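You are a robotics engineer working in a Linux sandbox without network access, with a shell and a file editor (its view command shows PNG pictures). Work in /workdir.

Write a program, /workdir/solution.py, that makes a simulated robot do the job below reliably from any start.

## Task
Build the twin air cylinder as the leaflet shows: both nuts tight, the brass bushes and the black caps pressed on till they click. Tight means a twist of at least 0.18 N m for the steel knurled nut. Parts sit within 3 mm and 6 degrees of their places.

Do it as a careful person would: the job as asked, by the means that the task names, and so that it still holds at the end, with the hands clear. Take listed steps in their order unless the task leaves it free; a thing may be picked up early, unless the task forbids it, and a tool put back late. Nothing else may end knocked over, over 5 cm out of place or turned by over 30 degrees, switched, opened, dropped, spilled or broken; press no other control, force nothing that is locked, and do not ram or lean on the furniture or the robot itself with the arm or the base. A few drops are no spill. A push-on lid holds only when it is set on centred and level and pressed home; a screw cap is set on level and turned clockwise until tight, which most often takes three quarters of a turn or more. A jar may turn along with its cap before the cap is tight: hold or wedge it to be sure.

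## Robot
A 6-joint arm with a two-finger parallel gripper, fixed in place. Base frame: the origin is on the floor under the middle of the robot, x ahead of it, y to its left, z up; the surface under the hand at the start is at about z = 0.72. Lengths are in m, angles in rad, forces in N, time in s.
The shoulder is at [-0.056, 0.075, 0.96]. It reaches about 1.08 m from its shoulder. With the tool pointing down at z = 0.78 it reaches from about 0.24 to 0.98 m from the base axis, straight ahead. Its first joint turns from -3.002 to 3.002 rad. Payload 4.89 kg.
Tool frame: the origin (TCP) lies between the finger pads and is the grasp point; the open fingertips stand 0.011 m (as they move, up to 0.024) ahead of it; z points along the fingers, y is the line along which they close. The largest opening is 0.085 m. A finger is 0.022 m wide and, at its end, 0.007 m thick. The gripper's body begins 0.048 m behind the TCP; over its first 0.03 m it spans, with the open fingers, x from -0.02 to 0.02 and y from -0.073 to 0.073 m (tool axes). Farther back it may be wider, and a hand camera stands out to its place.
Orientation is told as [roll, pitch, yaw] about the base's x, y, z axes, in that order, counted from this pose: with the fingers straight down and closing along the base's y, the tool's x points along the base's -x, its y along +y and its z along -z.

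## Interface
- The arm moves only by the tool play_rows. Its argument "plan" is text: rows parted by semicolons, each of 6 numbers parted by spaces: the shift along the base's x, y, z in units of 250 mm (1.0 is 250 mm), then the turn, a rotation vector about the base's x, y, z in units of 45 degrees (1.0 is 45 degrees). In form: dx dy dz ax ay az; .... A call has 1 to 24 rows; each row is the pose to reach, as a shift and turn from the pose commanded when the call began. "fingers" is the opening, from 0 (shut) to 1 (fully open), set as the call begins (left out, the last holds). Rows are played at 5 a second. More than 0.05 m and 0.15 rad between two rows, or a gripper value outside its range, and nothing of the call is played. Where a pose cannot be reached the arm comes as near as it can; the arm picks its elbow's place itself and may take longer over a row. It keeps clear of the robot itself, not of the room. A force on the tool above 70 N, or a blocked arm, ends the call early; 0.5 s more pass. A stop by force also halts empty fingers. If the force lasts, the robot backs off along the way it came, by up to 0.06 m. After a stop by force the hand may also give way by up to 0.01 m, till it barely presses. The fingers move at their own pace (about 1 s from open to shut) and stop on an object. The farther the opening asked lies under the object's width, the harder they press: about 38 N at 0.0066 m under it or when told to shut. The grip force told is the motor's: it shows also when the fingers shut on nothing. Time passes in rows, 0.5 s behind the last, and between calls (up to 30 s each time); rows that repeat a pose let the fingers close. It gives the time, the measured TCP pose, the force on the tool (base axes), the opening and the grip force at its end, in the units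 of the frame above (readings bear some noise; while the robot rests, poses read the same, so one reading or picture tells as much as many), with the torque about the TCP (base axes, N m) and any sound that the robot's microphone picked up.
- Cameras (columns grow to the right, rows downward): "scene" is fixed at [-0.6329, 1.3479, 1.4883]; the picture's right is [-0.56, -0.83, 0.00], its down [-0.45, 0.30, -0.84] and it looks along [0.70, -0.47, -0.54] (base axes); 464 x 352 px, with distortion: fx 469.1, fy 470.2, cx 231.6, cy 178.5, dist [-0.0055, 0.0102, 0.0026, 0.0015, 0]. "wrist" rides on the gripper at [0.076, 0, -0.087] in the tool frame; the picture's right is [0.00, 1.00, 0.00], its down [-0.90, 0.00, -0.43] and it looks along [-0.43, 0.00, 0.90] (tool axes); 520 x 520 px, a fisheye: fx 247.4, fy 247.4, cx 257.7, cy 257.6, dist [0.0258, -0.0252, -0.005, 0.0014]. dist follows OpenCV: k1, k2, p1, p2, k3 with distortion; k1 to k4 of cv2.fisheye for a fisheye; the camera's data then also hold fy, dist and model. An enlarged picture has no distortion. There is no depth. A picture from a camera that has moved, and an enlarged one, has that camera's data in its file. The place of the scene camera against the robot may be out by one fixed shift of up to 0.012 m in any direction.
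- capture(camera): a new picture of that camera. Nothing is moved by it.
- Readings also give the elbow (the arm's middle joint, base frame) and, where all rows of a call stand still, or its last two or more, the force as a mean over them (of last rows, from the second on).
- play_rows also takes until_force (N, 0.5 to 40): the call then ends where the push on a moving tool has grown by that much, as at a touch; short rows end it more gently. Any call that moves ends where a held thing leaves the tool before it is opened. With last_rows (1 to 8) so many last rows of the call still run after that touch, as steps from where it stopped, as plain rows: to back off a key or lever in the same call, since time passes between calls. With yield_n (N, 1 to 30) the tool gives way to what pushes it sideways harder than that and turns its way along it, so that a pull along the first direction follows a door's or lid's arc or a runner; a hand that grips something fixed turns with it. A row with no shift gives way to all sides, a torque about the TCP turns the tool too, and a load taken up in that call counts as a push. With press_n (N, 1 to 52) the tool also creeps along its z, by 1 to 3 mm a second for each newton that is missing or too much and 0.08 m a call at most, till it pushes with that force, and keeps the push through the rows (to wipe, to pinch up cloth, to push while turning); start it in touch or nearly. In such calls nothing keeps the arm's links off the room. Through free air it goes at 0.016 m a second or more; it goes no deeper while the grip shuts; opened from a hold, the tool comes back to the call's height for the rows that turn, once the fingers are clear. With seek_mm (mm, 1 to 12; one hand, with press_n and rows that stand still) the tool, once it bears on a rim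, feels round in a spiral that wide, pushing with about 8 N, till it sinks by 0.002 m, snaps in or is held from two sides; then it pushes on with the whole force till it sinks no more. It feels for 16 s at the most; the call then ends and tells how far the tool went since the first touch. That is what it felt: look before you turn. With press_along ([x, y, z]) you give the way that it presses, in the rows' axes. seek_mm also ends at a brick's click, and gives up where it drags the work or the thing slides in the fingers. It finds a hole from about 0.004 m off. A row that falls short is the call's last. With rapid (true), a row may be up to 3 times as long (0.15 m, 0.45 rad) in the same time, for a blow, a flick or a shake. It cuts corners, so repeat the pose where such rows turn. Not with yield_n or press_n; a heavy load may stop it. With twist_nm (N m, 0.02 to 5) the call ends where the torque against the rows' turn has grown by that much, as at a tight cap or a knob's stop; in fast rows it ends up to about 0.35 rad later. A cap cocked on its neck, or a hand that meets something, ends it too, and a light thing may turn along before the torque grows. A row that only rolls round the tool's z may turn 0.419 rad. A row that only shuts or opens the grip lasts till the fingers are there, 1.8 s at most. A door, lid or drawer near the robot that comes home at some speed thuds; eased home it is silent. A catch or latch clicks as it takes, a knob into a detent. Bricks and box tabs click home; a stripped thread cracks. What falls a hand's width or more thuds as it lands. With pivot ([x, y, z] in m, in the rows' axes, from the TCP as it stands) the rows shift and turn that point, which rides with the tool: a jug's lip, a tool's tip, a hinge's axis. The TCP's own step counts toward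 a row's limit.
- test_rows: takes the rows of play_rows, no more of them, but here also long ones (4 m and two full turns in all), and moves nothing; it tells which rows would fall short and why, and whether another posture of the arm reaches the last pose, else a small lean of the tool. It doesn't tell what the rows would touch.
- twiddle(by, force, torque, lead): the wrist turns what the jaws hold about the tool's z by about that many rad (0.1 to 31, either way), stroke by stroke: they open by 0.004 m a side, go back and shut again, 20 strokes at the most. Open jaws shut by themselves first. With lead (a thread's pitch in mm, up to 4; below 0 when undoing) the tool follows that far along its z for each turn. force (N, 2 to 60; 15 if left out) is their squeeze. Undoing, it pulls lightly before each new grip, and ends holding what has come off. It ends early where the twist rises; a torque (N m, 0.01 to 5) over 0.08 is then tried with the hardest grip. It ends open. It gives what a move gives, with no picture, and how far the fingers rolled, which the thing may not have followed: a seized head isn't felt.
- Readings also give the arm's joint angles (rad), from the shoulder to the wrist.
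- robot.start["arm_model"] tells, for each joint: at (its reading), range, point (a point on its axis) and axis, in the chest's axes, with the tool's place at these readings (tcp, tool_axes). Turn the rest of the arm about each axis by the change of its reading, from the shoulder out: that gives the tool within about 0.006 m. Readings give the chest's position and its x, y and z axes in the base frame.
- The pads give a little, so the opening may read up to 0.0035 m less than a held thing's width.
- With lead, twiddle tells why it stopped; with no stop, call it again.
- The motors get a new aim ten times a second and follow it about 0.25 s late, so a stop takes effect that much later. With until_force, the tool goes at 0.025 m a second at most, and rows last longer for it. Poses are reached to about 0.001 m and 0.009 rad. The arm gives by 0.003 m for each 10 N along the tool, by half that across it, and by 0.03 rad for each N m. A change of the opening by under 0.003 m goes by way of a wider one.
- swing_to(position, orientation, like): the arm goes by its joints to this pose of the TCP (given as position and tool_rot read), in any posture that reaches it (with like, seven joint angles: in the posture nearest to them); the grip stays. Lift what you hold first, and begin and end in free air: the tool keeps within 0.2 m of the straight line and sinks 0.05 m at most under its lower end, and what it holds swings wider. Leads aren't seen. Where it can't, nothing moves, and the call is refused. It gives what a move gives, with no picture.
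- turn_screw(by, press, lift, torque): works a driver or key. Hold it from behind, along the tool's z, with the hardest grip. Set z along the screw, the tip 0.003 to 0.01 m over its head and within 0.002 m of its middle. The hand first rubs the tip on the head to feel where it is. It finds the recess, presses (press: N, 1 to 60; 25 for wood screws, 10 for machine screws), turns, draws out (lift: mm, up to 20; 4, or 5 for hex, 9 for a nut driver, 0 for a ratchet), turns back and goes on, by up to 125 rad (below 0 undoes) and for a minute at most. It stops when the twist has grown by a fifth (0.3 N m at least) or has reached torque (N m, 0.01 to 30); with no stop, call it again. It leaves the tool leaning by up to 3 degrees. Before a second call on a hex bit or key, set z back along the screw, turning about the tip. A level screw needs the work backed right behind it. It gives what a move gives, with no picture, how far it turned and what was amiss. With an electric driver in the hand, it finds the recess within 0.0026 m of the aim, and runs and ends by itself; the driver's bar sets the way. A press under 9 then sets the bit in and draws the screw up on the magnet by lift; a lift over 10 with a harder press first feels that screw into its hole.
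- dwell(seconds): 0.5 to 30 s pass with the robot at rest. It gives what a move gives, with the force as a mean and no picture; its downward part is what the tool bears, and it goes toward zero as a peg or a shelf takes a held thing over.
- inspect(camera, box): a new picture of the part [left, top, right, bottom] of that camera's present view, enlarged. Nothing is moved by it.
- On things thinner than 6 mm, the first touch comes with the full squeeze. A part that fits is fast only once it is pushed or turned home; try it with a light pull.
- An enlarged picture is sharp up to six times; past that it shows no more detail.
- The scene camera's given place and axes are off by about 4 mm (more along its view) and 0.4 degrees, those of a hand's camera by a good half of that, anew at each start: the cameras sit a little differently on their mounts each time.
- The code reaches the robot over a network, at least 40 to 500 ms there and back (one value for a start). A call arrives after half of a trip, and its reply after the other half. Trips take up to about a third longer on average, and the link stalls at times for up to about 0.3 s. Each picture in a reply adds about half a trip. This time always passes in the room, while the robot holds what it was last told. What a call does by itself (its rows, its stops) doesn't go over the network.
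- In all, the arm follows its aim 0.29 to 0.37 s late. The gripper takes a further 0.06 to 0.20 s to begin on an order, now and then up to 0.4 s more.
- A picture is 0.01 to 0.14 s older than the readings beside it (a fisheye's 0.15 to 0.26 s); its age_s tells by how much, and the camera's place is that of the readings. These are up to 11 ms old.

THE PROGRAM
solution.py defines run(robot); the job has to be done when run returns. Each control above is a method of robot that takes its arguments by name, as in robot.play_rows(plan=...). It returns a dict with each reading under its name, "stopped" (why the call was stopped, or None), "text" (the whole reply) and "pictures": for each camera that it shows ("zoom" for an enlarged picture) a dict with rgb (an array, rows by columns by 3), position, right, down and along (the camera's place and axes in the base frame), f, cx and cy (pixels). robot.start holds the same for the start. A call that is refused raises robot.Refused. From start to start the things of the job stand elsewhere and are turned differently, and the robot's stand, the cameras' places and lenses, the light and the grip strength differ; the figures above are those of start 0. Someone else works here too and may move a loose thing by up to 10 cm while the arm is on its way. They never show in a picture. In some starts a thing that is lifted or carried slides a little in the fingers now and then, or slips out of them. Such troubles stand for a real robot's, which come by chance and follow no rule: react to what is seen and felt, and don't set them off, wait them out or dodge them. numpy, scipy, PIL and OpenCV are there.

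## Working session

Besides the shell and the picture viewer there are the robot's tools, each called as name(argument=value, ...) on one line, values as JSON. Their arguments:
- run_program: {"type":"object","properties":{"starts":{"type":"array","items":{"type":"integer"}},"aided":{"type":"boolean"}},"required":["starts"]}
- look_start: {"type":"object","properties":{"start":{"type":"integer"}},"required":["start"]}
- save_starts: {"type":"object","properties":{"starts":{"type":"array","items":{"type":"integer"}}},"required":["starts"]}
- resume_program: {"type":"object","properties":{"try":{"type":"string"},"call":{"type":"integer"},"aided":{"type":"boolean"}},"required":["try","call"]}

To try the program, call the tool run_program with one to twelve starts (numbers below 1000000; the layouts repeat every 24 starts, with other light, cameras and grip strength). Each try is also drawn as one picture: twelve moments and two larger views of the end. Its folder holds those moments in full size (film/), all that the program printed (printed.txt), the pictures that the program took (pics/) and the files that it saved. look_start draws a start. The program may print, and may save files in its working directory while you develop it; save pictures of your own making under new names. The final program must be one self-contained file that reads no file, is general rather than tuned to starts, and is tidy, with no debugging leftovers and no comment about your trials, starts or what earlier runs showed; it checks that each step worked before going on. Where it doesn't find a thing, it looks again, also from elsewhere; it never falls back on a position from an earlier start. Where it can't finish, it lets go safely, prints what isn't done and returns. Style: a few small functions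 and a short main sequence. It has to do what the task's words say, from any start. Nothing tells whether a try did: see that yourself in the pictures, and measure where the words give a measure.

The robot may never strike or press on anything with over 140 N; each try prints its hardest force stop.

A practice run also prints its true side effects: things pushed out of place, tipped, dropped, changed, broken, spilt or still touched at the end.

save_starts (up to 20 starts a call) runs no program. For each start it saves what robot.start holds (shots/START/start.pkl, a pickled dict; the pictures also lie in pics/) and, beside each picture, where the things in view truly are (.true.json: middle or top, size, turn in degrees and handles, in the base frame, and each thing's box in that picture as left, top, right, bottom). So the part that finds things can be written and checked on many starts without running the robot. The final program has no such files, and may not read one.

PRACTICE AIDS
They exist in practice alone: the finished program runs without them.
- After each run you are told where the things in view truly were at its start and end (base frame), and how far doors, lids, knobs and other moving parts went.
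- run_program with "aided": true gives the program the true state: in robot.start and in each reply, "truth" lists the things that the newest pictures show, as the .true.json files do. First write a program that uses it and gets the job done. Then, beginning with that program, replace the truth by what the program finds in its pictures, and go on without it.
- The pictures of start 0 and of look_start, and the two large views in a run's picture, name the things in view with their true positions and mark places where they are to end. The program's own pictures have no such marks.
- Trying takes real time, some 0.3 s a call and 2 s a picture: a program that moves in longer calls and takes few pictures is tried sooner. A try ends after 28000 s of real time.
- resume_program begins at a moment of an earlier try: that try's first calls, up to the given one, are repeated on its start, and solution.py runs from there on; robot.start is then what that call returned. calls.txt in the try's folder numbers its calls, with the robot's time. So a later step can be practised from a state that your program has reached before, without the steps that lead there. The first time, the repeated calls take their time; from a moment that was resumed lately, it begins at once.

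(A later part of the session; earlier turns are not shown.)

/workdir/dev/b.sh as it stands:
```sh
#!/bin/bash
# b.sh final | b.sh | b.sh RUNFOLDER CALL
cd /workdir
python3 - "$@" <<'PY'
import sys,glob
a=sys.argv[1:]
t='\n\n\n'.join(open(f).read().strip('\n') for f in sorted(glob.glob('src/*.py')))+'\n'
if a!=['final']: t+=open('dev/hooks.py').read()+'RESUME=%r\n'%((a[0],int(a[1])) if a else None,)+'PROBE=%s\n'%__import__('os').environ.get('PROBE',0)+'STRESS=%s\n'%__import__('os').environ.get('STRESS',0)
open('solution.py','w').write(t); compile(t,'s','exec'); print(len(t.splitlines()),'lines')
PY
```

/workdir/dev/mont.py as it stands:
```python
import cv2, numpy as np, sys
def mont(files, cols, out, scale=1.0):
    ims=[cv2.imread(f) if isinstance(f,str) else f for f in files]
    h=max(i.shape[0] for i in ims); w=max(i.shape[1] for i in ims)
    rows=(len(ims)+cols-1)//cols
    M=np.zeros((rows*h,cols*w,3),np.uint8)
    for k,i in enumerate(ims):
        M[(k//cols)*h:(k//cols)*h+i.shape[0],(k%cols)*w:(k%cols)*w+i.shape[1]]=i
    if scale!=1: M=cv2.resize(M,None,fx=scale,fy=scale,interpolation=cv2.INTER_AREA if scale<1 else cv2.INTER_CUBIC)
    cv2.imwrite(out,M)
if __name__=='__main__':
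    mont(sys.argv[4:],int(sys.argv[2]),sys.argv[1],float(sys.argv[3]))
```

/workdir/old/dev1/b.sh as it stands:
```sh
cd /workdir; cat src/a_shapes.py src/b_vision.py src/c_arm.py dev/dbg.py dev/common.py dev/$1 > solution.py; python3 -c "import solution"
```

resume_program(try="029_start75", call=513)

```text
start 75: the program ran to its end; ended at 1385 s after 84 calls; force stops 0; side effects: none; picture: runs/031_start75/film.png
truly, at the start (base frame, m): cylinder base middle [0.283, 0.644, 0.785], turned 104.0 degrees; blue cylinder head middle [0.506, 0.846, 0.73], turned -139.0 degrees; red yoke middle [0.668, 0.539, 0.726], turned 49.0 degrees; cylinder barrel middle [0.053, 0.874, 0.765], turned 119.0 degrees; piston rod middle [0.115, 0.8, 0.803], turned 0.0 degrees; white stop sleeve middle [0.278, 0.458, 0.735], turned -2.0 degrees; cylinder barrel middle [0.265, 0.837, 0.765], turned 39.0 degrees; piston rod middle [0.185, 0.8, 0.803], turned 0.0 degrees; white stop sleeve middle [0.024, 0.692, 0.735], turned 158.0 degrees; steel knurled nut middle [0.596, 0.542, 0.73], turned 125.0 degrees; brass guide bush middle [0.403, 0.64, 0.732], turned 52.0 degrees; black buffer cap middle [0.631, 0.855, 0.729], turned -98.0 degrees; steel knurled nut middle [0.39, 0.699, 0.73], turned 18.0 degrees; brass guide bush middle [0.446, 0.559, 0.732], turned -78.0 degrees; black buffer cap middle [0.545, 0.612, 0.729], turned -104.0 degrees
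truly, at the end (base frame, m): cylinder base middle [0.283, 0.644, 0.785], turned 104.0 degrees; blue cylinder head middle [0.275, 0.642, 0.831], turned -76.0 degrees; red yoke middle [0.668, 0.539, 0.726], turned 49.0 degrees; cylinder barrel middle [0.281, 0.616, 0.781], turned 88.0 degrees; piston rod middle [0.28, 0.617, 0.814], turned -103.0 degrees; cylinder barrel middle [0.268, 0.667, 0.781], turned 23.0 degrees; piston rod middle [0.268, 0.667, 0.814], turned -16.0 degrees; steel knurled nut middle [0.256, 0.715, 0.851], turned -132.0 degrees; brass guide bush middle [0.281, 0.617, 0.841], turned 66.0 degrees; black buffer cap middle [0.631, 0.855, 0.729], turned -98.0 degrees; steel knurled nut middle [0.293, 0.568, 0.851], turned 110.0 degrees; brass guide bush middle [0.268, 0.667, 0.841], turned -84.0 degrees; black buffer cap middle [0.545, 0.612, 0.729], turned -104.0 degrees
Stopped: enough.
Not done: yoke, cap, cap.
troubles 1 calls 597 clock 1384 cpu 35
```

```bash
cd /workdir && dev/b.sh 029_start80 85
```

```text
1817 lines
```

resume_program(try="029_start80", call=85)

```text
start 80: the program ran to its end; ended at 190 s after 0 calls; force stops 0; side effects: twin piston is still touched; picture: runs/032_start80/film.png
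truly, at the start (base frame, m): cylinder base middle [0.503, 0.551, 0.785], turned -34.0 degrees; blue cylinder head middle [0.566, 0.257, 0.73], turned -47.0 degrees; red yoke middle [0.868, 0.047, 0.726], turned 22.0 degrees; cylinder barrel middle [0.632, 0.695, 0.765], turned -162.0 degrees; piston rod middle [0.505, 0.697, 0.803], turned -45.0 degrees; white stop sleeve middle [0.347, 0.546, 0.735], turned -146.0 degrees; cylinder barrel middle [0.297, 0.472, 0.765], turned -18.0 degrees; piston rod middle [0.555, 0.647, 0.803], turned -45.0 degrees; white stop sleeve middle [0.529, 0.387, 0.735], turned -5.0 degrees; steel knurled nut middle [0.634, 0.58, 0.73], turned 57.0 degrees; brass guide bush middle [0.977, 0.294, 0.732], turned -110.0 degrees; black buffer cap middle [0.663, 0.407, 0.729], turned 39.0 degrees; steel knurled nut middle [0.651, 0.485, 0.73], turned 155.0 degrees; brass guide bush middle [0.865, 0.32, 0.732], turned 26.0 degrees; black buffer cap middle [0.724, 0.285, 0.729], turned -22.0 degrees
truly, at the end (base frame, m): cylinder base middle [0.503, 0.551, 0.785], turned -34.0 degrees; blue cylinder head middle [0.566, 0.257, 0.73], turned -47.0 degrees; red yoke middle [0.868, 0.047, 0.726], turned 22.0 degrees; cylinder barrel middle [0.529, 0.544, 0.781], turned -151.0 degrees; piston rod middle [0.505, 0.697, 0.803], turned -45.0 degrees; white stop sleeve middle [0.347, 0.546, 0.735], turned -146.0 degrees; cylinder barrel middle [0.486, 0.572, 0.781], turned -21.0 degrees; piston rod middle [0.531, 0.623, 0.917], turned -46.0 degrees; white stop sleeve middle [0.529, 0.387, 0.735], turned -5.0 degrees; steel knurled nut middle [0.634, 0.58, 0.73], turned 57.0 degrees; brass guide bush middle [0.977, 0.294, 0.732], turned -110.0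 degrees; black buffer cap middle [0.663, 0.407, 0.729], turned 39.0 degrees; steel knurled nut middle [0.651, 0.485, 0.73], turned 155.0 degrees; brass guide bush middle [0.865, 0.32, 0.732], turned 26.0 degrees; black buffer cap middle [0.724, 0.285, 0.729], turned -22.0 degrees; leaflet middle [0.858, 0.708, 0.853], turned -53.0 degrees
Traceback (most recent call last):
  File "solution.py", line 1812, in run
    try: _run(robot)
         ~~~~^^^^^^^
  File "solution.py", line 1671, in run
    bench, tight = Bench(robot), False
                   ~~~~~^^^^^^^
  File "solution.py", line 1796, in Bench
    b=_Bench(r); d,a,T,h=pickle.loads(states[RESUME[1]]); vars(b).update(d); vars(b.arm).update(a)
                                      ~~~~~~^^^^^^^^^^^
KeyError: 85

troubles 0 calls 0 clock 0 cpu 0
```

```bash
cd /workdir && dev/b.sh 029_start80 87
```

```text
1817 lines
```

resume_program(try="029_start80", call=87)

```text
start 80: the program ran to its end; ended at 566 s after 156 calls; force stops 0; side effects: none; picture: runs/033_start80/film.png
truly, at the start (base frame, m): cylinder base middle [0.503, 0.551, 0.785], turned -34.0 degrees; blue cylinder head middle [0.566, 0.257, 0.73], turned -47.0 degrees; red yoke middle [0.868, 0.047, 0.726], turned 22.0 degrees; cylinder barrel middle [0.632, 0.695, 0.765], turned -162.0 degrees; piston rod middle [0.505, 0.697, 0.803], turned -45.0 degrees; white stop sleeve middle [0.347, 0.546, 0.735], turned -146.0 degrees; cylinder barrel middle [0.297, 0.472, 0.765], turned -18.0 degrees; piston rod middle [0.555, 0.647, 0.803], turned -45.0 degrees; white stop sleeve middle [0.529, 0.387, 0.735], turned -5.0 degrees; steel knurled nut middle [0.634, 0.58, 0.73], turned 57.0 degrees; brass guide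 bush middle [0.977, 0.294, 0.732], turned -110.0 degrees; black buffer cap middle [0.663, 0.407, 0.729], turned 39.0 degrees; steel knurled nut middle [0.651, 0.485, 0.73], turned 155.0 degrees; brass guide bush middle [0.865, 0.32, 0.732], turned 26.0 degrees; black buffer cap middle [0.724, 0.285, 0.729], turned -22.0 degrees
truly, at the end (base frame, m): cylinder base middle [0.503, 0.551, 0.785], turned -34.0 degrees; blue cylinder head middle [0.566, 0.257, 0.73], turned -47.0 degrees; red yoke middle [0.868, 0.047, 0.726], turned 22.0 degrees; cylinder barrel middle [0.529, 0.544, 0.781], turned -151.0 degrees; piston rod middle [0.505, 0.697, 0.803], turned -45.0 degrees; white stop sleeve middle [0.347, 0.546, 0.735], turned -146.0 degrees; cylinder barrel middle [0.486, 0.573, 0.781], turned -177.0 degrees; piston rod middle [0.53, 0.544, 0.814], turned -81.0 degrees; white stop sleeve middle [0.543, 0.328, 0.735], turned 3.0 degrees; steel knurled nut middle [0.634, 0.58, 0.73], turned 57.0 degrees; brass guide bush middle [0.977, 0.294, 0.732], turned -110.0 degrees; black buffer cap middle [0.663, 0.407, 0.729], turned 39.0 degrees; steel knurled nut middle [0.651, 0.485, 0.73], turned 155.0 degrees; brass guide bush middle [0.865, 0.32, 0.732], turned 26.0 degrees; black buffer cap middle [0.724, 0.285, 0.729], turned -22.0 degrees; leaflet middle [0.858, 0.708, 0.853], turned -53.0 degrees
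Stopped: enough.
Not done: piston rod, sleeve, sleeve, head, nut, nut, bush, bush, yoke, cap, cap, tightening the nuts.
troubles 1 calls 243 clock 566 cpu 150
```

```bash
cd /workdir && cp -r src old/src9 && STRESS=0.5 dev/b.sh
```

```text
1817 lines
```

run_program(starts=[88,89,90,91,92,93,94,95,96,97,98,99])

```text
start 88: the program ran to its end; ended at 1113 s after 619 calls; force stops 0; side effects: none; picture: runs/034_start88/film.png
truly, at the start (base frame, m): cylinder base middle [0.754, 0.413, 0.785], turned -107.0 degrees; blue cylinder head middle [0.817, 0.162, 0.73], turned -16.0 degrees; red yoke middle [0.902, 0.349, 0.726], turned -153.0 degrees; cylinder barrel middle [0.384, 0.685, 0.765], turned 79.0 degrees; piston rod middle [0.505, 0.555, 0.803], turned -45.0 degrees; white stop sleeve middle [0.582, 0.435, 0.735], turned 87.0 degrees; cylinder barrel middle [0.679, 0.552, 0.765], turned 77.0 degrees; piston rod middle [0.555, 0.506, 0.803], turned -45.0 degrees; white stop sleeve middle [0.639, 0.298, 0.735], turned 86.0 degrees; steel knurled nut middle [0.636, 0.221, 0.73], turned 161.0 degrees; brass guide bush middle [0.607, 0.151, 0.732], turned 64.0 degrees; black buffer cap middle [0.848, 0.278, 0.729], turned 62.0 degrees; steel knurled nut middle [0.88, 0.002, 0.73], turned -28.0 degrees; brass guide bush middle [0.482, 0.279, 0.732], turned -175.0 degrees; black buffer cap middle [0.907, 0.262, 0.729], turned 173.0 degrees
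truly, at the end (base frame, m): cylinder base middle [0.754, 0.413, 0.785], turned -107.0 degrees; blue cylinder head middle [0.763, 0.411, 0.831], turned -108.0 degrees; red yoke middle [0.764, 0.41, 0.876], turned -108.0 degrees; cylinder barrel middle [0.771, 0.435, 0.781], turned 17.0 degrees; cylinder barrel middle [0.755, 0.386, 0.781], turned 54.0 degrees; steel knurled nut middle [0.785, 0.483, 0.851], turned -121.0 degrees; brass guide bush middle [0.755, 0.386, 0.841], turned 77.0 degrees; black buffer cap middle [0.771, 0.435, 0.892], turned 77.0 degrees; steel knurled nut middle [0.74, 0.338, 0.851], turned -36.0 degrees; brass guide bush middle [0.771, 0.436, 0.841], turned 180.0 degrees; black buffer cap middle [0.755, 0.386, 0.892], turned 140.0 degrees; leaflet middle [0.884, 0.609, 0.853], turned -48.0 degrees
The cylinder is built.
troubles 6 calls 619 clock 1113 cpu 236

start 89: the program ran to its end; ended at 1479 s after 658 calls; force stops 0; side effects: none; picture: runs/034_start89/film.png
truly, at the start (base frame, m): cylinder base middle [0.705, 0.412, 0.785], turned 62.0 degrees; blue cylinder head middle [1.02, 0.423, 0.73], turned -85.0 degrees; red yoke middle [0.863, 0.094, 0.726], turned 86.0 degrees; cylinder barrel middle [0.863, 0.388, 0.765], turned -29.0 degrees; piston rod middle [0.612, 0.661, 0.803], turned -45.0 degrees; white stop sleeve middle [0.482, 0.788, 0.735], turned -80.0 degrees; cylinder barrel middle [0.554, 0.573, 0.765], turned -142.0 degrees; piston rod middle [0.661, 0.612, 0.803], turned -45.0 degrees; white stop sleeve middle [0.513, 0.736, 0.735], turned -109.0 degrees; steel knurled nut middle [0.615, 0.201, 0.73], turned 156.0 degrees; brass guide bush middle [0.665, 0.224, 0.732], turned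 71.0 degrees; black buffer cap middle [0.699, 0.27, 0.729], turned -53.0 degrees; steel knurled nut middle [0.747, 0.284, 0.73], turned -138.0 degrees; brass guide bush middle [0.843, 0.574, 0.732], turned 161.0 degrees; black buffer cap middle [1.085, 0.249, 0.729], turned 147.0 degrees
truly, at the end (base frame, m): cylinder base middle [0.706, 0.413, 0.785], turned 61.0 degrees; blue cylinder head middle [0.698, 0.418, 0.831], turned -119.0 degrees; red yoke middle [0.698, 0.417, 0.876], turned 61.0 degrees; cylinder barrel middle [0.686, 0.394, 0.781], turned -28.0 degrees; cylinder barrel middle [0.711, 0.44, 0.781], turned 118.0 degrees; piston rod middle [0.711, 0.44, 0.814], turned -91.0 degrees; steel knurled nut middle [0.661, 0.351, 0.851], turned 131.0 degrees; brass guide bush middle [0.686, 0.395, 0.841], turned 72.0 degrees; black buffer cap middle [0.711, 0.44, 0.892], turned -37.0 degrees; steel knurled nut middle [0.735, 0.484, 0.851], turned 14.0 degrees; brass guide bush middle [0.711, 0.44, 0.841], turned 42.0 degrees; black buffer cap middle [0.686, 0.394, 0.892], turned 172.0 degrees; leaflet middle [0.887, 0.774, 0.853], turned -43.0 degrees
The cylinder is built.
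troubles 8 calls 658 clock 1478 cpu 326

start 90: the program ran to its end; ended at 728 s after 225 calls; force stops 0; side effects: twin barrel on the floor; picture: runs/034_start90/film.png
truly, at the start (base frame, m): cylinder base middle [0.555, 0.635, 0.785], turned -136.0 degrees; blue cylinder head middle [0.864, 0.326, 0.73], turned -135.0 degrees; red yoke middle [0.681, 0.528, 0.726], turned 156.0 degrees; cylinder barrel middle [0.325, 0.764, 0.765], turned 62.0 degrees; piston rod middle [0.47, 0.803, 0.803], turned -45.0 degrees; white stop sleeve middle [0.514, 0.499, 0.735], turned 36.0 degrees; cylinder barrel middle [0.339, 0.524, 0.765], turned 127.0 degrees; piston rod middle [0.52, 0.753, 0.803], turned -45.0 degrees; white stop sleeve middle [0.402, 0.823, 0.735], turned 60.0 degrees; steel knurled nut middle [0.798, 0.521, 0.73], turned 54.0 degrees; brass guide bush middle [0.663, 0.415, 0.732], turned -24.0 degrees; black buffer cap middle [0.582, 0.45, 0.729], turned -3.0 degrees; steel knurled nut middle [0.635, 0.339, 0.73], turned 166.0 degrees; brass guide bush middle [0.636, 0.476, 0.732], turned 48.0 degrees; black buffer cap middle [0.846, 0.409, 0.729], turned 149.0 degrees
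truly, at the end (base frame, m): cylinder base middle [0.555, 0.635, 0.785], turned -136.0 degrees; blue cylinder head middle [0.864, 0.326, 0.73], turned -135.0 degrees; red yoke middle [0.681, 0.528, 0.726], turned 156.0 degrees; piston rod middle [0.47, 0.803, 0.803], turned -45.0 degrees; white stop sleeve middle [0.514, 0.499, 0.735], turned 36.0 degrees; cylinder barrel middle [0.543, 0.61, 0.781], turned 138.0 degrees; piston rod middle [0.52, 0.753, 0.803], turned -45.0 degrees; white stop sleeve middle [0.402, 0.823, 0.735], turned 60.0 degrees; steel knurled nut middle [0.798, 0.521, 0.73], turned 54.0 degrees; brass guide bush middle [0.663, 0.415, 0.732], turned -24.0 degrees; black buffer cap middle [0.582, 0.45, 0.729], turned -3.0 degrees; steel knurled nut middle [0.635, 0.339, 0.73], turned 166.0 degrees; brass guide bush middle [0.636, 0.476, 0.732], turned 48.0 degrees; black buffer cap middle [0.846, 0.409, 0.729], turned 149.0 degrees
Stopped: not found: barrel.
Not done: barrel, piston rod, piston rod, sleeve, sleeve, head, nut, nut, bush, bush, yoke, cap, cap, tightening the nuts.
troubles 2 calls 225 clock 728 cpu 470

start 91: the program ran to its end; ended at 2251 s after 772 calls; force stops 0; side effects: none; picture: runs/034_start91/film.png
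truly, at the start (base frame, m): cylinder base middle [0.296, 0.611, 0.785], turned 38.0 degrees; blue cylinder head middle [0.599, 0.597, 0.73], turned -44.0 degrees; red yoke middle [0.342, 0.468, 0.726], turned 67.0 degrees; cylinder barrel middle [0.033, 0.859, 0.765], turned 123.0 degrees; piston rod middle [0.293, 0.838, 0.803], turned -45.0 degrees; white stop sleeve middle [0.276, 0.719, 0.735], turned -162.0 degrees; cylinder barrel middle [0.195, 0.733, 0.765], turned -146.0 degrees; piston rod middle [0.343, 0.788, 0.803], turned -45.0 degrees; white stop sleeve middle [0.437, 0.682, 0.735], turned -73.0 degrees; steel knurled nut middle [0.564, 0.479, 0.73], turned -84.0 degrees; brass guide bush middle [0.622, 0.408, 0.732], turned -50.0 degrees; black buffer cap middle [0.489, 0.494, 0.729], turned -143.0 degrees; steel knurled nut middle [0.82, 0.379, 0.73], turned -168.0 degrees; brass guide bush middle [0.42, 0.216, 0.732], turned 110.0 degrees; black buffer cap middle [0.543, 0.167, 0.729], turned 54.0 degrees
truly, at the end (base frame, m): cylinder base middle [0.296, 0.61, 0.785], turned 38.0 degrees; blue cylinder head middle [0.291, 0.618, 0.831], turned 38.0 degrees; red yoke middle [0.291, 0.618, 0.876], turned 38.0 degrees; cylinder barrel middle [0.312, 0.634, 0.781], turned 101.0 degrees; cylinder barrel middle [0.271, 0.602, 0.781], turned -156.0 degrees; steel knurled nut middle [0.231, 0.571, 0.851], turned 157.0 degrees; brass guide bush middle [0.311, 0.634, 0.841], turned 7.0 degrees; steel knurled nut middle [0.351, 0.664, 0.851], turned 106.0 degrees; brass guide bush middle [0.27, 0.602, 0.841], turned 154.0 degrees; black buffer cap middle [0.543, 0.167, 0.729], turned 54.0 degrees
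Stopped: not found: cap.
Not done: cap, cap.
troubles 7 calls 772 clock 2251 cpu 1141

start 92: the program ran to its end; ended at 1850 s after 804 calls; force stops 0; side effects: none; picture: runs/034_start92/film.png
truly, at the start (base frame, m): cylinder base middle [0.83, 0.432, 0.785], turned -128.0 degrees; blue cylinder head middle [0.758, 0.17, 0.73], turned 41.0 degrees; red yoke middle [0.751, 0.285, 0.726], turned 23.0 degrees; cylinder barrel middle [0.63, 0.395, 0.765], turned 167.0 degrees; piston rod middle [0.576, 0.626, 0.803], turned -45.0 degrees; white stop sleeve middle [0.527, 0.556, 0.735], turned 157.0 degrees; cylinder barrel middle [0.523, 0.457, 0.765], turned 25.0 degrees; piston rod middle [0.626, 0.576, 0.803], turned -45.0 degrees; white stop sleeve middle [0.775, 0.556, 0.735], turned 10.0 degrees; steel knurled nut middle [0.51, 0.293, 0.73], turned 79.0 degrees; brass guide bush middle [0.923, 0.116, 0.732], turned 42.0 degrees; black buffer cap middle [0.646, 0.309, 0.729], turned -152.0 degrees; steel knurled nut middle [1.049, 0.27, 0.73], turned -165.0 degrees; brass guide bush middle [0.574, 0.346, 0.732], turned -97.0 degrees; black buffer cap middle [0.909, -0.006, 0.729], turned 18.0 degrees
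truly, at the end (base frame, m): cylinder base middle [0.743, 0.427, 0.785], turned -129.0 degrees; blue cylinder head middle [0.75, 0.421, 0.831], turned 51.0 degrees; red yoke middle [0.75, 0.421, 0.876], turned 51.0 degrees; cylinder barrel middle [0.734, 0.401, 0.781], turned 65.0 degrees; cylinder barrel middle [0.766, 0.441, 0.781], turned -1.0 degrees; steel knurled nut middle [0.702, 0.362, 0.851], turned -33.0 degrees; brass guide bush middle [0.766, 0.442, 0.841], turned 63.0 degrees; black buffer cap middle [0.734, 0.401, 0.892], turned 127.0 degrees; steel knurled nut middle [0.797, 0.48, 0.851], turned 149.0 degrees; brass guide bush middle [0.734, 0.401, 0.841], turned -59.0 degrees; black buffer cap middle [0.767, 0.442, 0.892], turned 54.0 degrees; leaflet middle [1.006, 0.625, 0.853], turned -44.0 degrees
The cylinder is built.
troubles 9 calls 804 clock 1850 cpu 651

start 93: the program ran to its end; ended at 1371 s after 682 calls; force stops 0; side effects: none; picture: runs/034_start93/film.png
truly, at the start (base frame, m): cylinder base middle [0.546, 0.517, 0.785], turned 42.0 degrees; blue cylinder head middle [0.76, 0.617, 0.73], turned 156.0 degrees; red yoke middle [0.783, 0.198, 0.726], turned 69.0 degrees; cylinder barrel middle [0.362, 0.671, 0.765], turned -97.0 degrees; piston rod middle [0.47, 0.732, 0.803], turned -45.0 degrees; white stop sleeve middle [0.402, 0.776, 0.735], turned -151.0 degrees; cylinder barrel middle [0.342, 0.824, 0.765], turned -107.0 degrees; piston rod middle [0.519, 0.683, 0.803], turned -45.0 degrees; white stop sleeve middle [0.228, 0.665, 0.735], turned 80.0 degrees; steel knurled nut middle [0.8, 0.394, 0.73], turned 135.0 degrees; brass guide bush middle [0.718, 0.122, 0.732], turned -47.0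 degrees; black buffer cap middle [0.757, 0.503, 0.729], turned -162.0 degrees; steel knurled nut middle [0.763, 0.276, 0.73], turned -15.0 degrees; brass guide bush middle [0.616, 0.237, 0.732], turned 115.0 degrees; black buffer cap middle [0.444, 0.418, 0.729], turned 71.0 degrees
truly, at the end (base frame, m): cylinder base middle [0.547, 0.517, 0.785], turned 42.0 degrees; blue cylinder head middle [0.541, 0.524, 0.831], turned 42.0 degrees; red yoke middle [0.541, 0.524, 0.876], turned 42.0 degrees; cylinder barrel middle [0.522, 0.506, 0.781], turned -145.0 degrees; cylinder barrel middle [0.56, 0.541, 0.781], turned -158.0 degrees; steel knurled nut middle [0.597, 0.575, 0.851], turned 122.0 degrees; brass guide bush middle [0.522, 0.507, 0.841], turned -91.0 degrees; black buffer cap middle [0.522, 0.507, 0.892], turned -145.0 degrees; steel knurled nut middle [0.484, 0.473, 0.851], turned 171.0 degrees; brass guide bush middle [0.56, 0.542, 0.841], turned 142.0 degrees; black buffer cap middle [0.56, 0.542, 0.892], turned 74.0 degrees; leaflet middle [0.861, 0.768, 0.853], turned -44.0 degrees
The cylinder is built.
troubles 9 calls 682 clock 1371 cpu 395

start 94: the program ran to its end; ended at 1524 s after 740 calls; force stops 0; side effects: none; picture: runs/034_start94/film.png
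truly, at the start (base frame, m): cylinder base middle [0.595, 0.527, 0.785], turned -17.0 degrees; blue cylinder head middle [0.664, 0.732, 0.73], turned 141.0 degrees; red yoke middle [0.598, 0.215, 0.726], turned -77.0 degrees; cylinder barrel middle [0.326, 0.541, 0.765], turned 30.0 degrees; piston rod middle [0.47, 0.803, 0.803], turned -45.0 degrees; white stop sleeve middle [0.32, 0.746, 0.735], turned -143.0 degrees; cylinder barrel middle [0.413, 0.753, 0.765], turned 61.0 degrees; piston rod middle [0.52, 0.753, 0.803], turned -45.0 degrees; white stop sleeve middle [0.538, 0.665, 0.735], turned -58.0 degrees; steel knurled nut middle [0.718, 0.563, 0.73], turned -41.0 degrees; brass guide bush middle [0.428, 0.599, 0.732], turned -21.0 degrees; black buffer cap middle [0.838, 0.572, 0.729], turned -75.0 degrees; steel knurled nut middle [0.617, 0.313, 0.73], turned -9.0 degrees; brass guide bush middle [0.669, 0.277, 0.732], turned 74.0 degrees; black buffer cap middle [0.759, 0.388, 0.729], turned 121.0 degrees
truly, at the end (base frame, m): cylinder base middle [0.595, 0.527, 0.785], turned -17.0 degrees; blue cylinder head middle [0.598, 0.536, 0.831], turned 163.0 degrees; red yoke middle [0.599, 0.536, 0.876], turned -18.0 degrees; cylinder barrel middle [0.574, 0.544, 0.781], turned 7.0 degrees; piston rod middle [0.574, 0.544, 0.814], turned -62.0 degrees; cylinder barrel middle [0.623, 0.528, 0.781], turned 53.0 degrees; piston rod middle [0.623, 0.528, 0.814], turned -73.0 degrees; steel knurled nut middle [0.671, 0.513, 0.851], turned 133.0 degrees; brass guide bush middle [0.574, 0.544, 0.841], turned -38.0 degrees; black buffer cap middle [0.623, 0.528, 0.892], turned -108.0 degrees; steel knurled nut middle [0.525, 0.558, 0.851], turned 63.0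 degrees; brass guide bush middle [0.623, 0.528, 0.841], turned 148.0 degrees; black buffer cap middle [0.574, 0.544, 0.892], turned 134.0 degrees; leaflet middle [0.848, 0.837, 0.853], turned -55.0 degrees
The cylinder is built.
troubles 9 calls 740 clock 1524 cpu 412

start 95: the program ran to its end; ended at 1365 s after 432 calls; force stops 0; side effects: none; picture: runs/034_start95/film.png
truly, at the start (base frame, m): cylinder base middle [0.745, -0.121, 0.785], turned 89.0 degrees; blue cylinder head middle [0.546, 0.022, 0.73], turned 95.0 degrees; red yoke middle [0.605, 0.181, 0.726], turned 91.0 degrees; cylinder barrel middle [0.915, -0.162, 0.765], turned -52.0 degrees; piston rod middle [0.65, -0.335, 0.803], turned 90.0 degrees; white stop sleeve middle [0.87, -0.105, 0.735], turned 177.0 degrees; cylinder barrel middle [0.493, -0.353, 0.765], turned -137.0 degrees; piston rod middle [0.65, -0.265, 0.803], turned 90.0 degrees; white stop sleeve middle [0.762, -0.316, 0.735], turned 81.0 degrees; steel knurled nut middle [0.686, 0.254, 0.73], turned 1.0 degrees; brass guide bush middle [0.612, -0.11, 0.732], turned -79.0 degrees; black buffer cap middle [0.607, -0.059, 0.729], turned -164.0 degrees; steel knurled nut middle [0.67, 0.016, 0.73], turned -150.0 degrees; brass guide bush middle [0.694, 0.377, 0.732], turned 33.0 degrees; black buffer cap middle [0.77, 0.309, 0.729], turned -26.0 degrees; leaflet middle [0.376, 0.007, 0.853], turned 95.0 degrees
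truly, at the end (base frame, m): cylinder base middle [0.745, -0.121, 0.785], turned 89.0 degrees; blue cylinder head middle [0.546, 0.022, 0.73], turned 95.0 degrees; red yoke middle [0.605, 0.181, 0.726], turned 91.0 degrees; cylinder barrel middle [0.735, -0.146, 0.781], turned -38.0 degrees; piston rod middle [0.735, -0.146, 0.814], turned -177.0 degrees; white stop sleeve middle [1.008, -0.161, 0.735], turned 172.0 degrees; cylinder barrel middle [0.736, -0.095, 0.781], turned -49.0 degrees; piston rod middle [0.737, -0.095, 0.814], turned 104.0 degrees; steel knurled nut middle [0.686, 0.254, 0.73], turned 1.0 degrees; brass guide bush middle [0.612, -0.11, 0.732], turned -79.0 degrees; black buffer cap middle [0.607, -0.059, 0.729], turned -164.0 degrees; steel knurled nut middle [0.67, 0.016, 0.73], turned -150.0 degrees; brass guide bush middle [0.694, 0.377, 0.732], turned 33.0 degrees; black buffer cap middle [0.77, 0.309, 0.729], turned -26.0 degrees
Stopped: the sleeve cannot be grasped where it seems to be.
Not done: sleeve, head, nut, nut, bush, bush, yoke, cap, cap, tightening the nuts.
troubles 14 calls 432 clock 1365 cpu 749

start 96: the program ran to its end; ended at 1066 s after 579 calls; force stops 0; side effects: none; picture: runs/034_start96/film.png
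truly, at the start (base frame, m): cylinder base middle [0.405, 0.815, 0.785], turned 137.0 degrees; blue cylinder head middle [0.226, 0.676, 0.73], turned -72.0 degrees; red yoke middle [-0.015, 0.927, 0.726], turned -24.0 degrees; cylinder barrel middle [0.427, 0.446, 0.765], turned 13.0 degrees; piston rod middle [0.435, 0.65, 0.803], turned 180.0 degrees; white stop sleeve middle [0.258, 0.804, 0.735], turned -61.0 degrees; cylinder barrel middle [0.392, 0.522, 0.765], turned -143.0 degrees; piston rod middle [0.365, 0.65, 0.803], turned 180.0 degrees; white stop sleeve middle [0.567, 0.549, 0.735], turned 49.0 degrees; steel knurled nut middle [0.119, 0.788, 0.73], turned -44.0 degrees; brass guide bush middle [-0.098, 0.677, 0.732], turned -110.0 degrees; black buffer cap middle [0.121, 0.902, 0.729], turned -21.0 degrees; steel knurled nut middle [0.051, 0.592, 0.73], turned -165.0 degrees; brass guide bush middle [0.031, 0.703, 0.732], turned -99.0 degrees; black buffer cap middle [0.011, 0.789, 0.729], turned 31.0 degrees; leaflet middle [0.106, 0.389, 0.853], turned 173.0 degrees
truly, at the end (base frame, m): cylinder base middle [0.389, 0.798, 0.785], turned 137.0 degrees; blue cylinder head middle [0.226, 0.676, 0.73], turned -72.0 degrees; red yoke middle [-0.015, 0.927, 0.726], turned -24.0 degrees; cylinder barrel middle [0.402, 0.774, 0.781], turned 15.0 degrees; piston rod middle [0.435, 0.65, 0.803], turned 180.0 degrees; white stop sleeve middle [0.258, 0.804, 0.735], turned -61.0 degrees; cylinder barrel middle [0.364, 0.81, 0.781], turned 175.0 degrees; piston rod middle [0.424, 0.707, 0.747], turned -124.0 degrees; white stop sleeve middle [0.567, 0.549, 0.735], turned 49.0 degrees; steel knurled nut middle [0.119, 0.788, 0.73], turned -44.0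 degrees; brass guide bush middle [-0.098, 0.677, 0.732], turned -110.0 degrees; black buffer cap middle [0.121, 0.902, 0.729], turned -21.0 degrees; steel knurled nut middle [0.051, 0.592, 0.73], turned -165.0 degrees; brass guide bush middle [0.031, 0.703, 0.732], turned -99.0 degrees; black buffer cap middle [0.011, 0.789, 0.729], turned 31.0 degrees
Stopped: not found: piston rod.
Not done: piston rod, piston rod, sleeve, sleeve, head, nut, nut, bush, bush, yoke, cap, cap, tightening the nuts.
troubles 4 calls 579 clock 1066 cpu 776

start 97: the program ran to its end; ended at 1466 s after 781 calls; force stops 0; side effects: none; picture: runs/034_start97/film.png
truly, at the start (base frame, m): cylinder base middle [0.658, 0.58, 0.785], turned 16.0 degrees; blue cylinder head middle [0.61, 0.42, 0.73], turned -46.0 degrees; red yoke middle [0.863, 0.437, 0.726], turned -1.0 degrees; cylinder barrel middle [0.372, 0.615, 0.765], turned -179.0 degrees; piston rod middle [0.435, 0.697, 0.803], turned -45.0 degrees; white stop sleeve middle [0.293, 0.409, 0.735], turned -1.0 degrees; cylinder barrel middle [0.423, 0.529, 0.765], turned -14.0 degrees; piston rod middle [0.484, 0.647, 0.803], turned -45.0 degrees; white stop sleeve middle [0.512, 0.83, 0.735], turned 20.0 degrees; steel knurled nut middle [0.872, 0.132, 0.73], turned -51.0 degrees; brass guide bush middle [0.939, 0.311, 0.732], turned -173.0 degrees; black buffer cap middle [0.616, 0.237, 0.729], turned 84.0 degrees; steel knurled nut middle [0.705, 0.192, 0.73], turned -156.0 degrees; brass guide bush middle [0.466, 0.298, 0.732], turned -88.0 degrees; black buffer cap middle [0.633, 0.1, 0.729], turned -107.0 degrees
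truly, at the end (base frame, m): cylinder base middle [0.629, 0.585, 0.785], turned 16.0 degrees; blue cylinder head middle [0.627, 0.593, 0.831], turned 16.0 degrees; red yoke middle [0.627, 0.593, 0.876], turned 16.0 degrees; cylinder barrel middle [0.652, 0.6, 0.781], turned -178.0 degrees; cylinder barrel middle [0.602, 0.586, 0.781], turned 47.0 degrees; steel knurled nut middle [0.554, 0.573, 0.851], turned -57.0 degrees; brass guide bush middle [0.602, 0.586, 0.841], turned -104.0 degrees; black buffer cap middle [0.602, 0.586, 0.892], turned 39.0 degrees; steel knurled nut middle [0.7, 0.614, 0.851], turned -86.0 degrees; brass guide bush middle [0.652, 0.6, 0.841], turned -90.0 degrees; black buffer cap middle [0.652, 0.601, 0.892], turned -61.0 degrees; leaflet middle [0.853, 0.718, 0.853], turned -42.0 degrees
The cylinder is built.
troubles 6 calls 781 clock 1466 cpu 341

start 98: the program ran to its end; ended at 1294 s after 393 calls; force stops 0; side effects: none; picture: runs/034_start98/film.png
truly, at the start (base frame, m): cylinder base middle [0.645, 0.275, 0.785], turned 135.0 degrees; blue cylinder head middle [0.87, 0.409, 0.73], turned -141.0 degrees; red yoke middle [0.917, 0.195, 0.726], turned 107.0 degrees; cylinder barrel middle [0.382, 0.675, 0.765], turned -1.0 degrees; piston rod middle [0.435, 0.697, 0.803], turned -45.0 degrees; white stop sleeve middle [0.541, 0.686, 0.735], turned 111.0 degrees; cylinder barrel middle [0.483, 0.507, 0.765], turned -7.0 degrees; piston rod middle [0.484, 0.647, 0.803], turned -45.0 degrees; white stop sleeve middle [0.636, 0.383, 0.735], turned 7.0 degrees; steel knurled nut middle [0.398, 0.548, 0.73], turned -13.0 degrees; brass guide bush middle [0.504, 0.424, 0.732], turned -69.0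 degrees; black buffer cap middle [0.533, 0.467, 0.729], turned -28.0 degrees; steel knurled nut middle [0.78, 0.436, 0.73], turned 33.0 degrees; brass guide bush middle [0.753, 0.185, 0.732], turned -55.0 degrees; black buffer cap middle [0.678, 0.056, 0.729], turned 32.0 degrees
truly, at the end (base frame, m): cylinder base middle [0.645, 0.275, 0.785], turned 135.0 degrees; blue cylinder head middle [0.638, 0.269, 0.831], turned -45.0 degrees; red yoke middle [0.917, 0.195, 0.726], turned 107.0 degrees; cylinder barrel middle [0.657, 0.25, 0.781], turned -42.0 degrees; piston rod middle [0.621, 0.287, 0.814], turned -75.0 degrees; cylinder barrel middle [0.62, 0.287, 0.781], turned -35.0 degrees; piston rod middle [0.657, 0.25, 0.814], turned -75.0 degrees; steel knurled nut middle [0.398, 0.548, 0.73], turned -13.0 degrees; brass guide bush middle [0.504, 0.424, 0.732], turned -69.0 degrees; black buffer cap middle [0.533, 0.467, 0.729], turned -28.0 degrees; steel knurled nut middle [0.913, 0.576, 0.73], turned -145.0 degrees; brass guide bush middle [0.753, 0.185, 0.732], turned -55.0 degrees; black buffer cap middle [0.678, 0.056, 0.729], turned 32.0 degrees; leaflet middle [0.736, 0.765, 0.853], turned -53.0 degrees
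Stopped: the nut cannot be grasped where it seems to be.
Not done: nut, nut, bush, bush, yoke, cap, cap, tightening the nuts.
troubles 15 calls 393 clock 1294 cpu 790

start 99: the program ran to its end; ended at 1039 s after 356 calls; force stops 0; side effects: twin sleeve on the floor; picture: runs/034_start99/film.png
truly, at the start (base frame, m): cylinder base middle [0.283, 0.644, 0.785], turned 104.0 degrees; blue cylinder head middle [0.506, 0.846, 0.73], turned -139.0 degrees; red yoke middle [0.668, 0.539, 0.726], turned 49.0 degrees; cylinder barrel middle [0.053, 0.874, 0.765], turned 119.0 degrees; piston rod middle [0.115, 0.8, 0.803], turned 0.0 degrees; white stop sleeve middle [0.278, 0.458, 0.735], turned -2.0 degrees; cylinder barrel middle [0.265, 0.837, 0.765], turned 39.0 degrees; piston rod middle [0.185, 0.8, 0.803], turned 0.0 degrees; white stop sleeve middle [0.024, 0.692, 0.735], turned 158.0 degrees; steel knurled nut middle [0.596, 0.542, 0.73], turned 125.0 degrees; brass guide bush middle [0.403, 0.64, 0.732], turned 52.0 degrees; black buffer cap middle [0.631, 0.855, 0.729], turned -98.0 degrees; steel knurled nut middle [0.39, 0.699, 0.73], turned 18.0 degrees; brass guide bush middle [0.446, 0.559, 0.732], turned -78.0 degrees; black buffer cap middle [0.545, 0.612, 0.729], turned -104.0 degrees
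truly, at the end (base frame, m): cylinder base middle [0.283, 0.644, 0.785], turned 104.0 degrees; blue cylinder head middle [0.506, 0.846, 0.73], turned -139.0 degrees; red yoke middle [0.668, 0.539, 0.726], turned 49.0 degrees; cylinder barrel middle [0.281, 0.616, 0.781], turned 86.0 degrees; piston rod middle [0.268, 0.667, 0.814], turned -16.0 degrees; cylinder barrel middle [0.268, 0.667, 0.781], turned 12.0 degrees; piston rod middle [0.28, 0.616, 0.814], turned -91.0 degrees; white stop sleeve middle [0.024, 0.692, 0.735], turned 158.0 degrees; steel knurled nut middle [0.596, 0.542, 0.73], turned 125.0 degrees; brass guide bush middle [0.403, 0.64, 0.732], turned 52.0 degrees; black buffer cap middle [0.631, 0.855, 0.729], turned -98.0 degrees; steel knurled nut middle [0.39, 0.699, 0.73], turned 18.0 degrees; brass guide bush middle [0.446, 0.559, 0.732], turned -78.0 degrees; black buffer cap middle [0.545, 0.612, 0.729], turned -104.0 degrees
Stopped: not found: sleeve.
Not done: sleeve, sleeve, head, nut, nut, bush, bush, yoke, cap, cap, tightening the nuts.
troubles 4 calls 356 clock 1039 cpu 701
```

```bash
cd /workdir; for d in runs/034_*; do echo -n "${d:9} d$(grep -c DROP $d/log.txt) s$(grep -c 'TROUBLE.*\(left the tool\|not in the f\)' $d/log.txt); "; done; echo; for s in 90 91 95 96 98 99; do echo == $s; grep 'DROP\|TROUBLE' runs/034_start$s/log.txt | grep -v 'TROUBLE dropped' | sed 's/  */ /g' | cut -c1-80 | uniq -f2 | tail -n 4; done; python3 dev/mont.py /tmp/m.png 2 1.3 runs/034_start{91,95,96,98}/film/11*
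```

```text
start88 d5 s1; start89 d6 s0; start90 d2 s0; start91 d6 s0; start92 d6 s3; start93 d9 s0; start94 d7 s2; start95 d2 s0; start96 d2 s0; start97 d6 s0; start98 d5 s0; start99 d2 s2; 
== 90
#43 t115 DROP barrel 3 16 h121
#87 t216 DROP barrel 16 26 h104
== 91
#249 t547 TROUBLE the nut lies the other way up
#489 t996 DROP bush 12 17 h179
#575 t1230 DROP bush 16 17 h206
#623 t1313 DROP cap 10 13 h191
== 95
#82 t199 DROP piston rod 14 16 h160
#133 t368 DROP barrel 1 19 h62
#205 t525 TROUBLE the piston rod is not where it should be
#296 t728 TROUBLE the sleeve cannot be grasped where it seems to be
== 96
#73 t173 DROP barrel 20 21 h60
#94 t215 DROP piston rod 6 9 h133
#142 t308 TROUBLE the piston rod cannot be grasped where it seems to be
== 98
#182 t372 DROP sleeve 1 10 h62
#239 t501 DROP head 17 18 h204
#256 t537 DROP nut 4 12 h105
#272 t618 TROUBLE the nut cannot be grasped where it seems to be
== 99
#42 t98 TROUBLE the barrel is not in the fingers
#96 t194 DROP piston rod 1 10 h105
#172 t335 TROUBLE stopped in row 8: the held thing left the tool; the commanded 
#195 t408 DROP sleeve 9 13 h187
```

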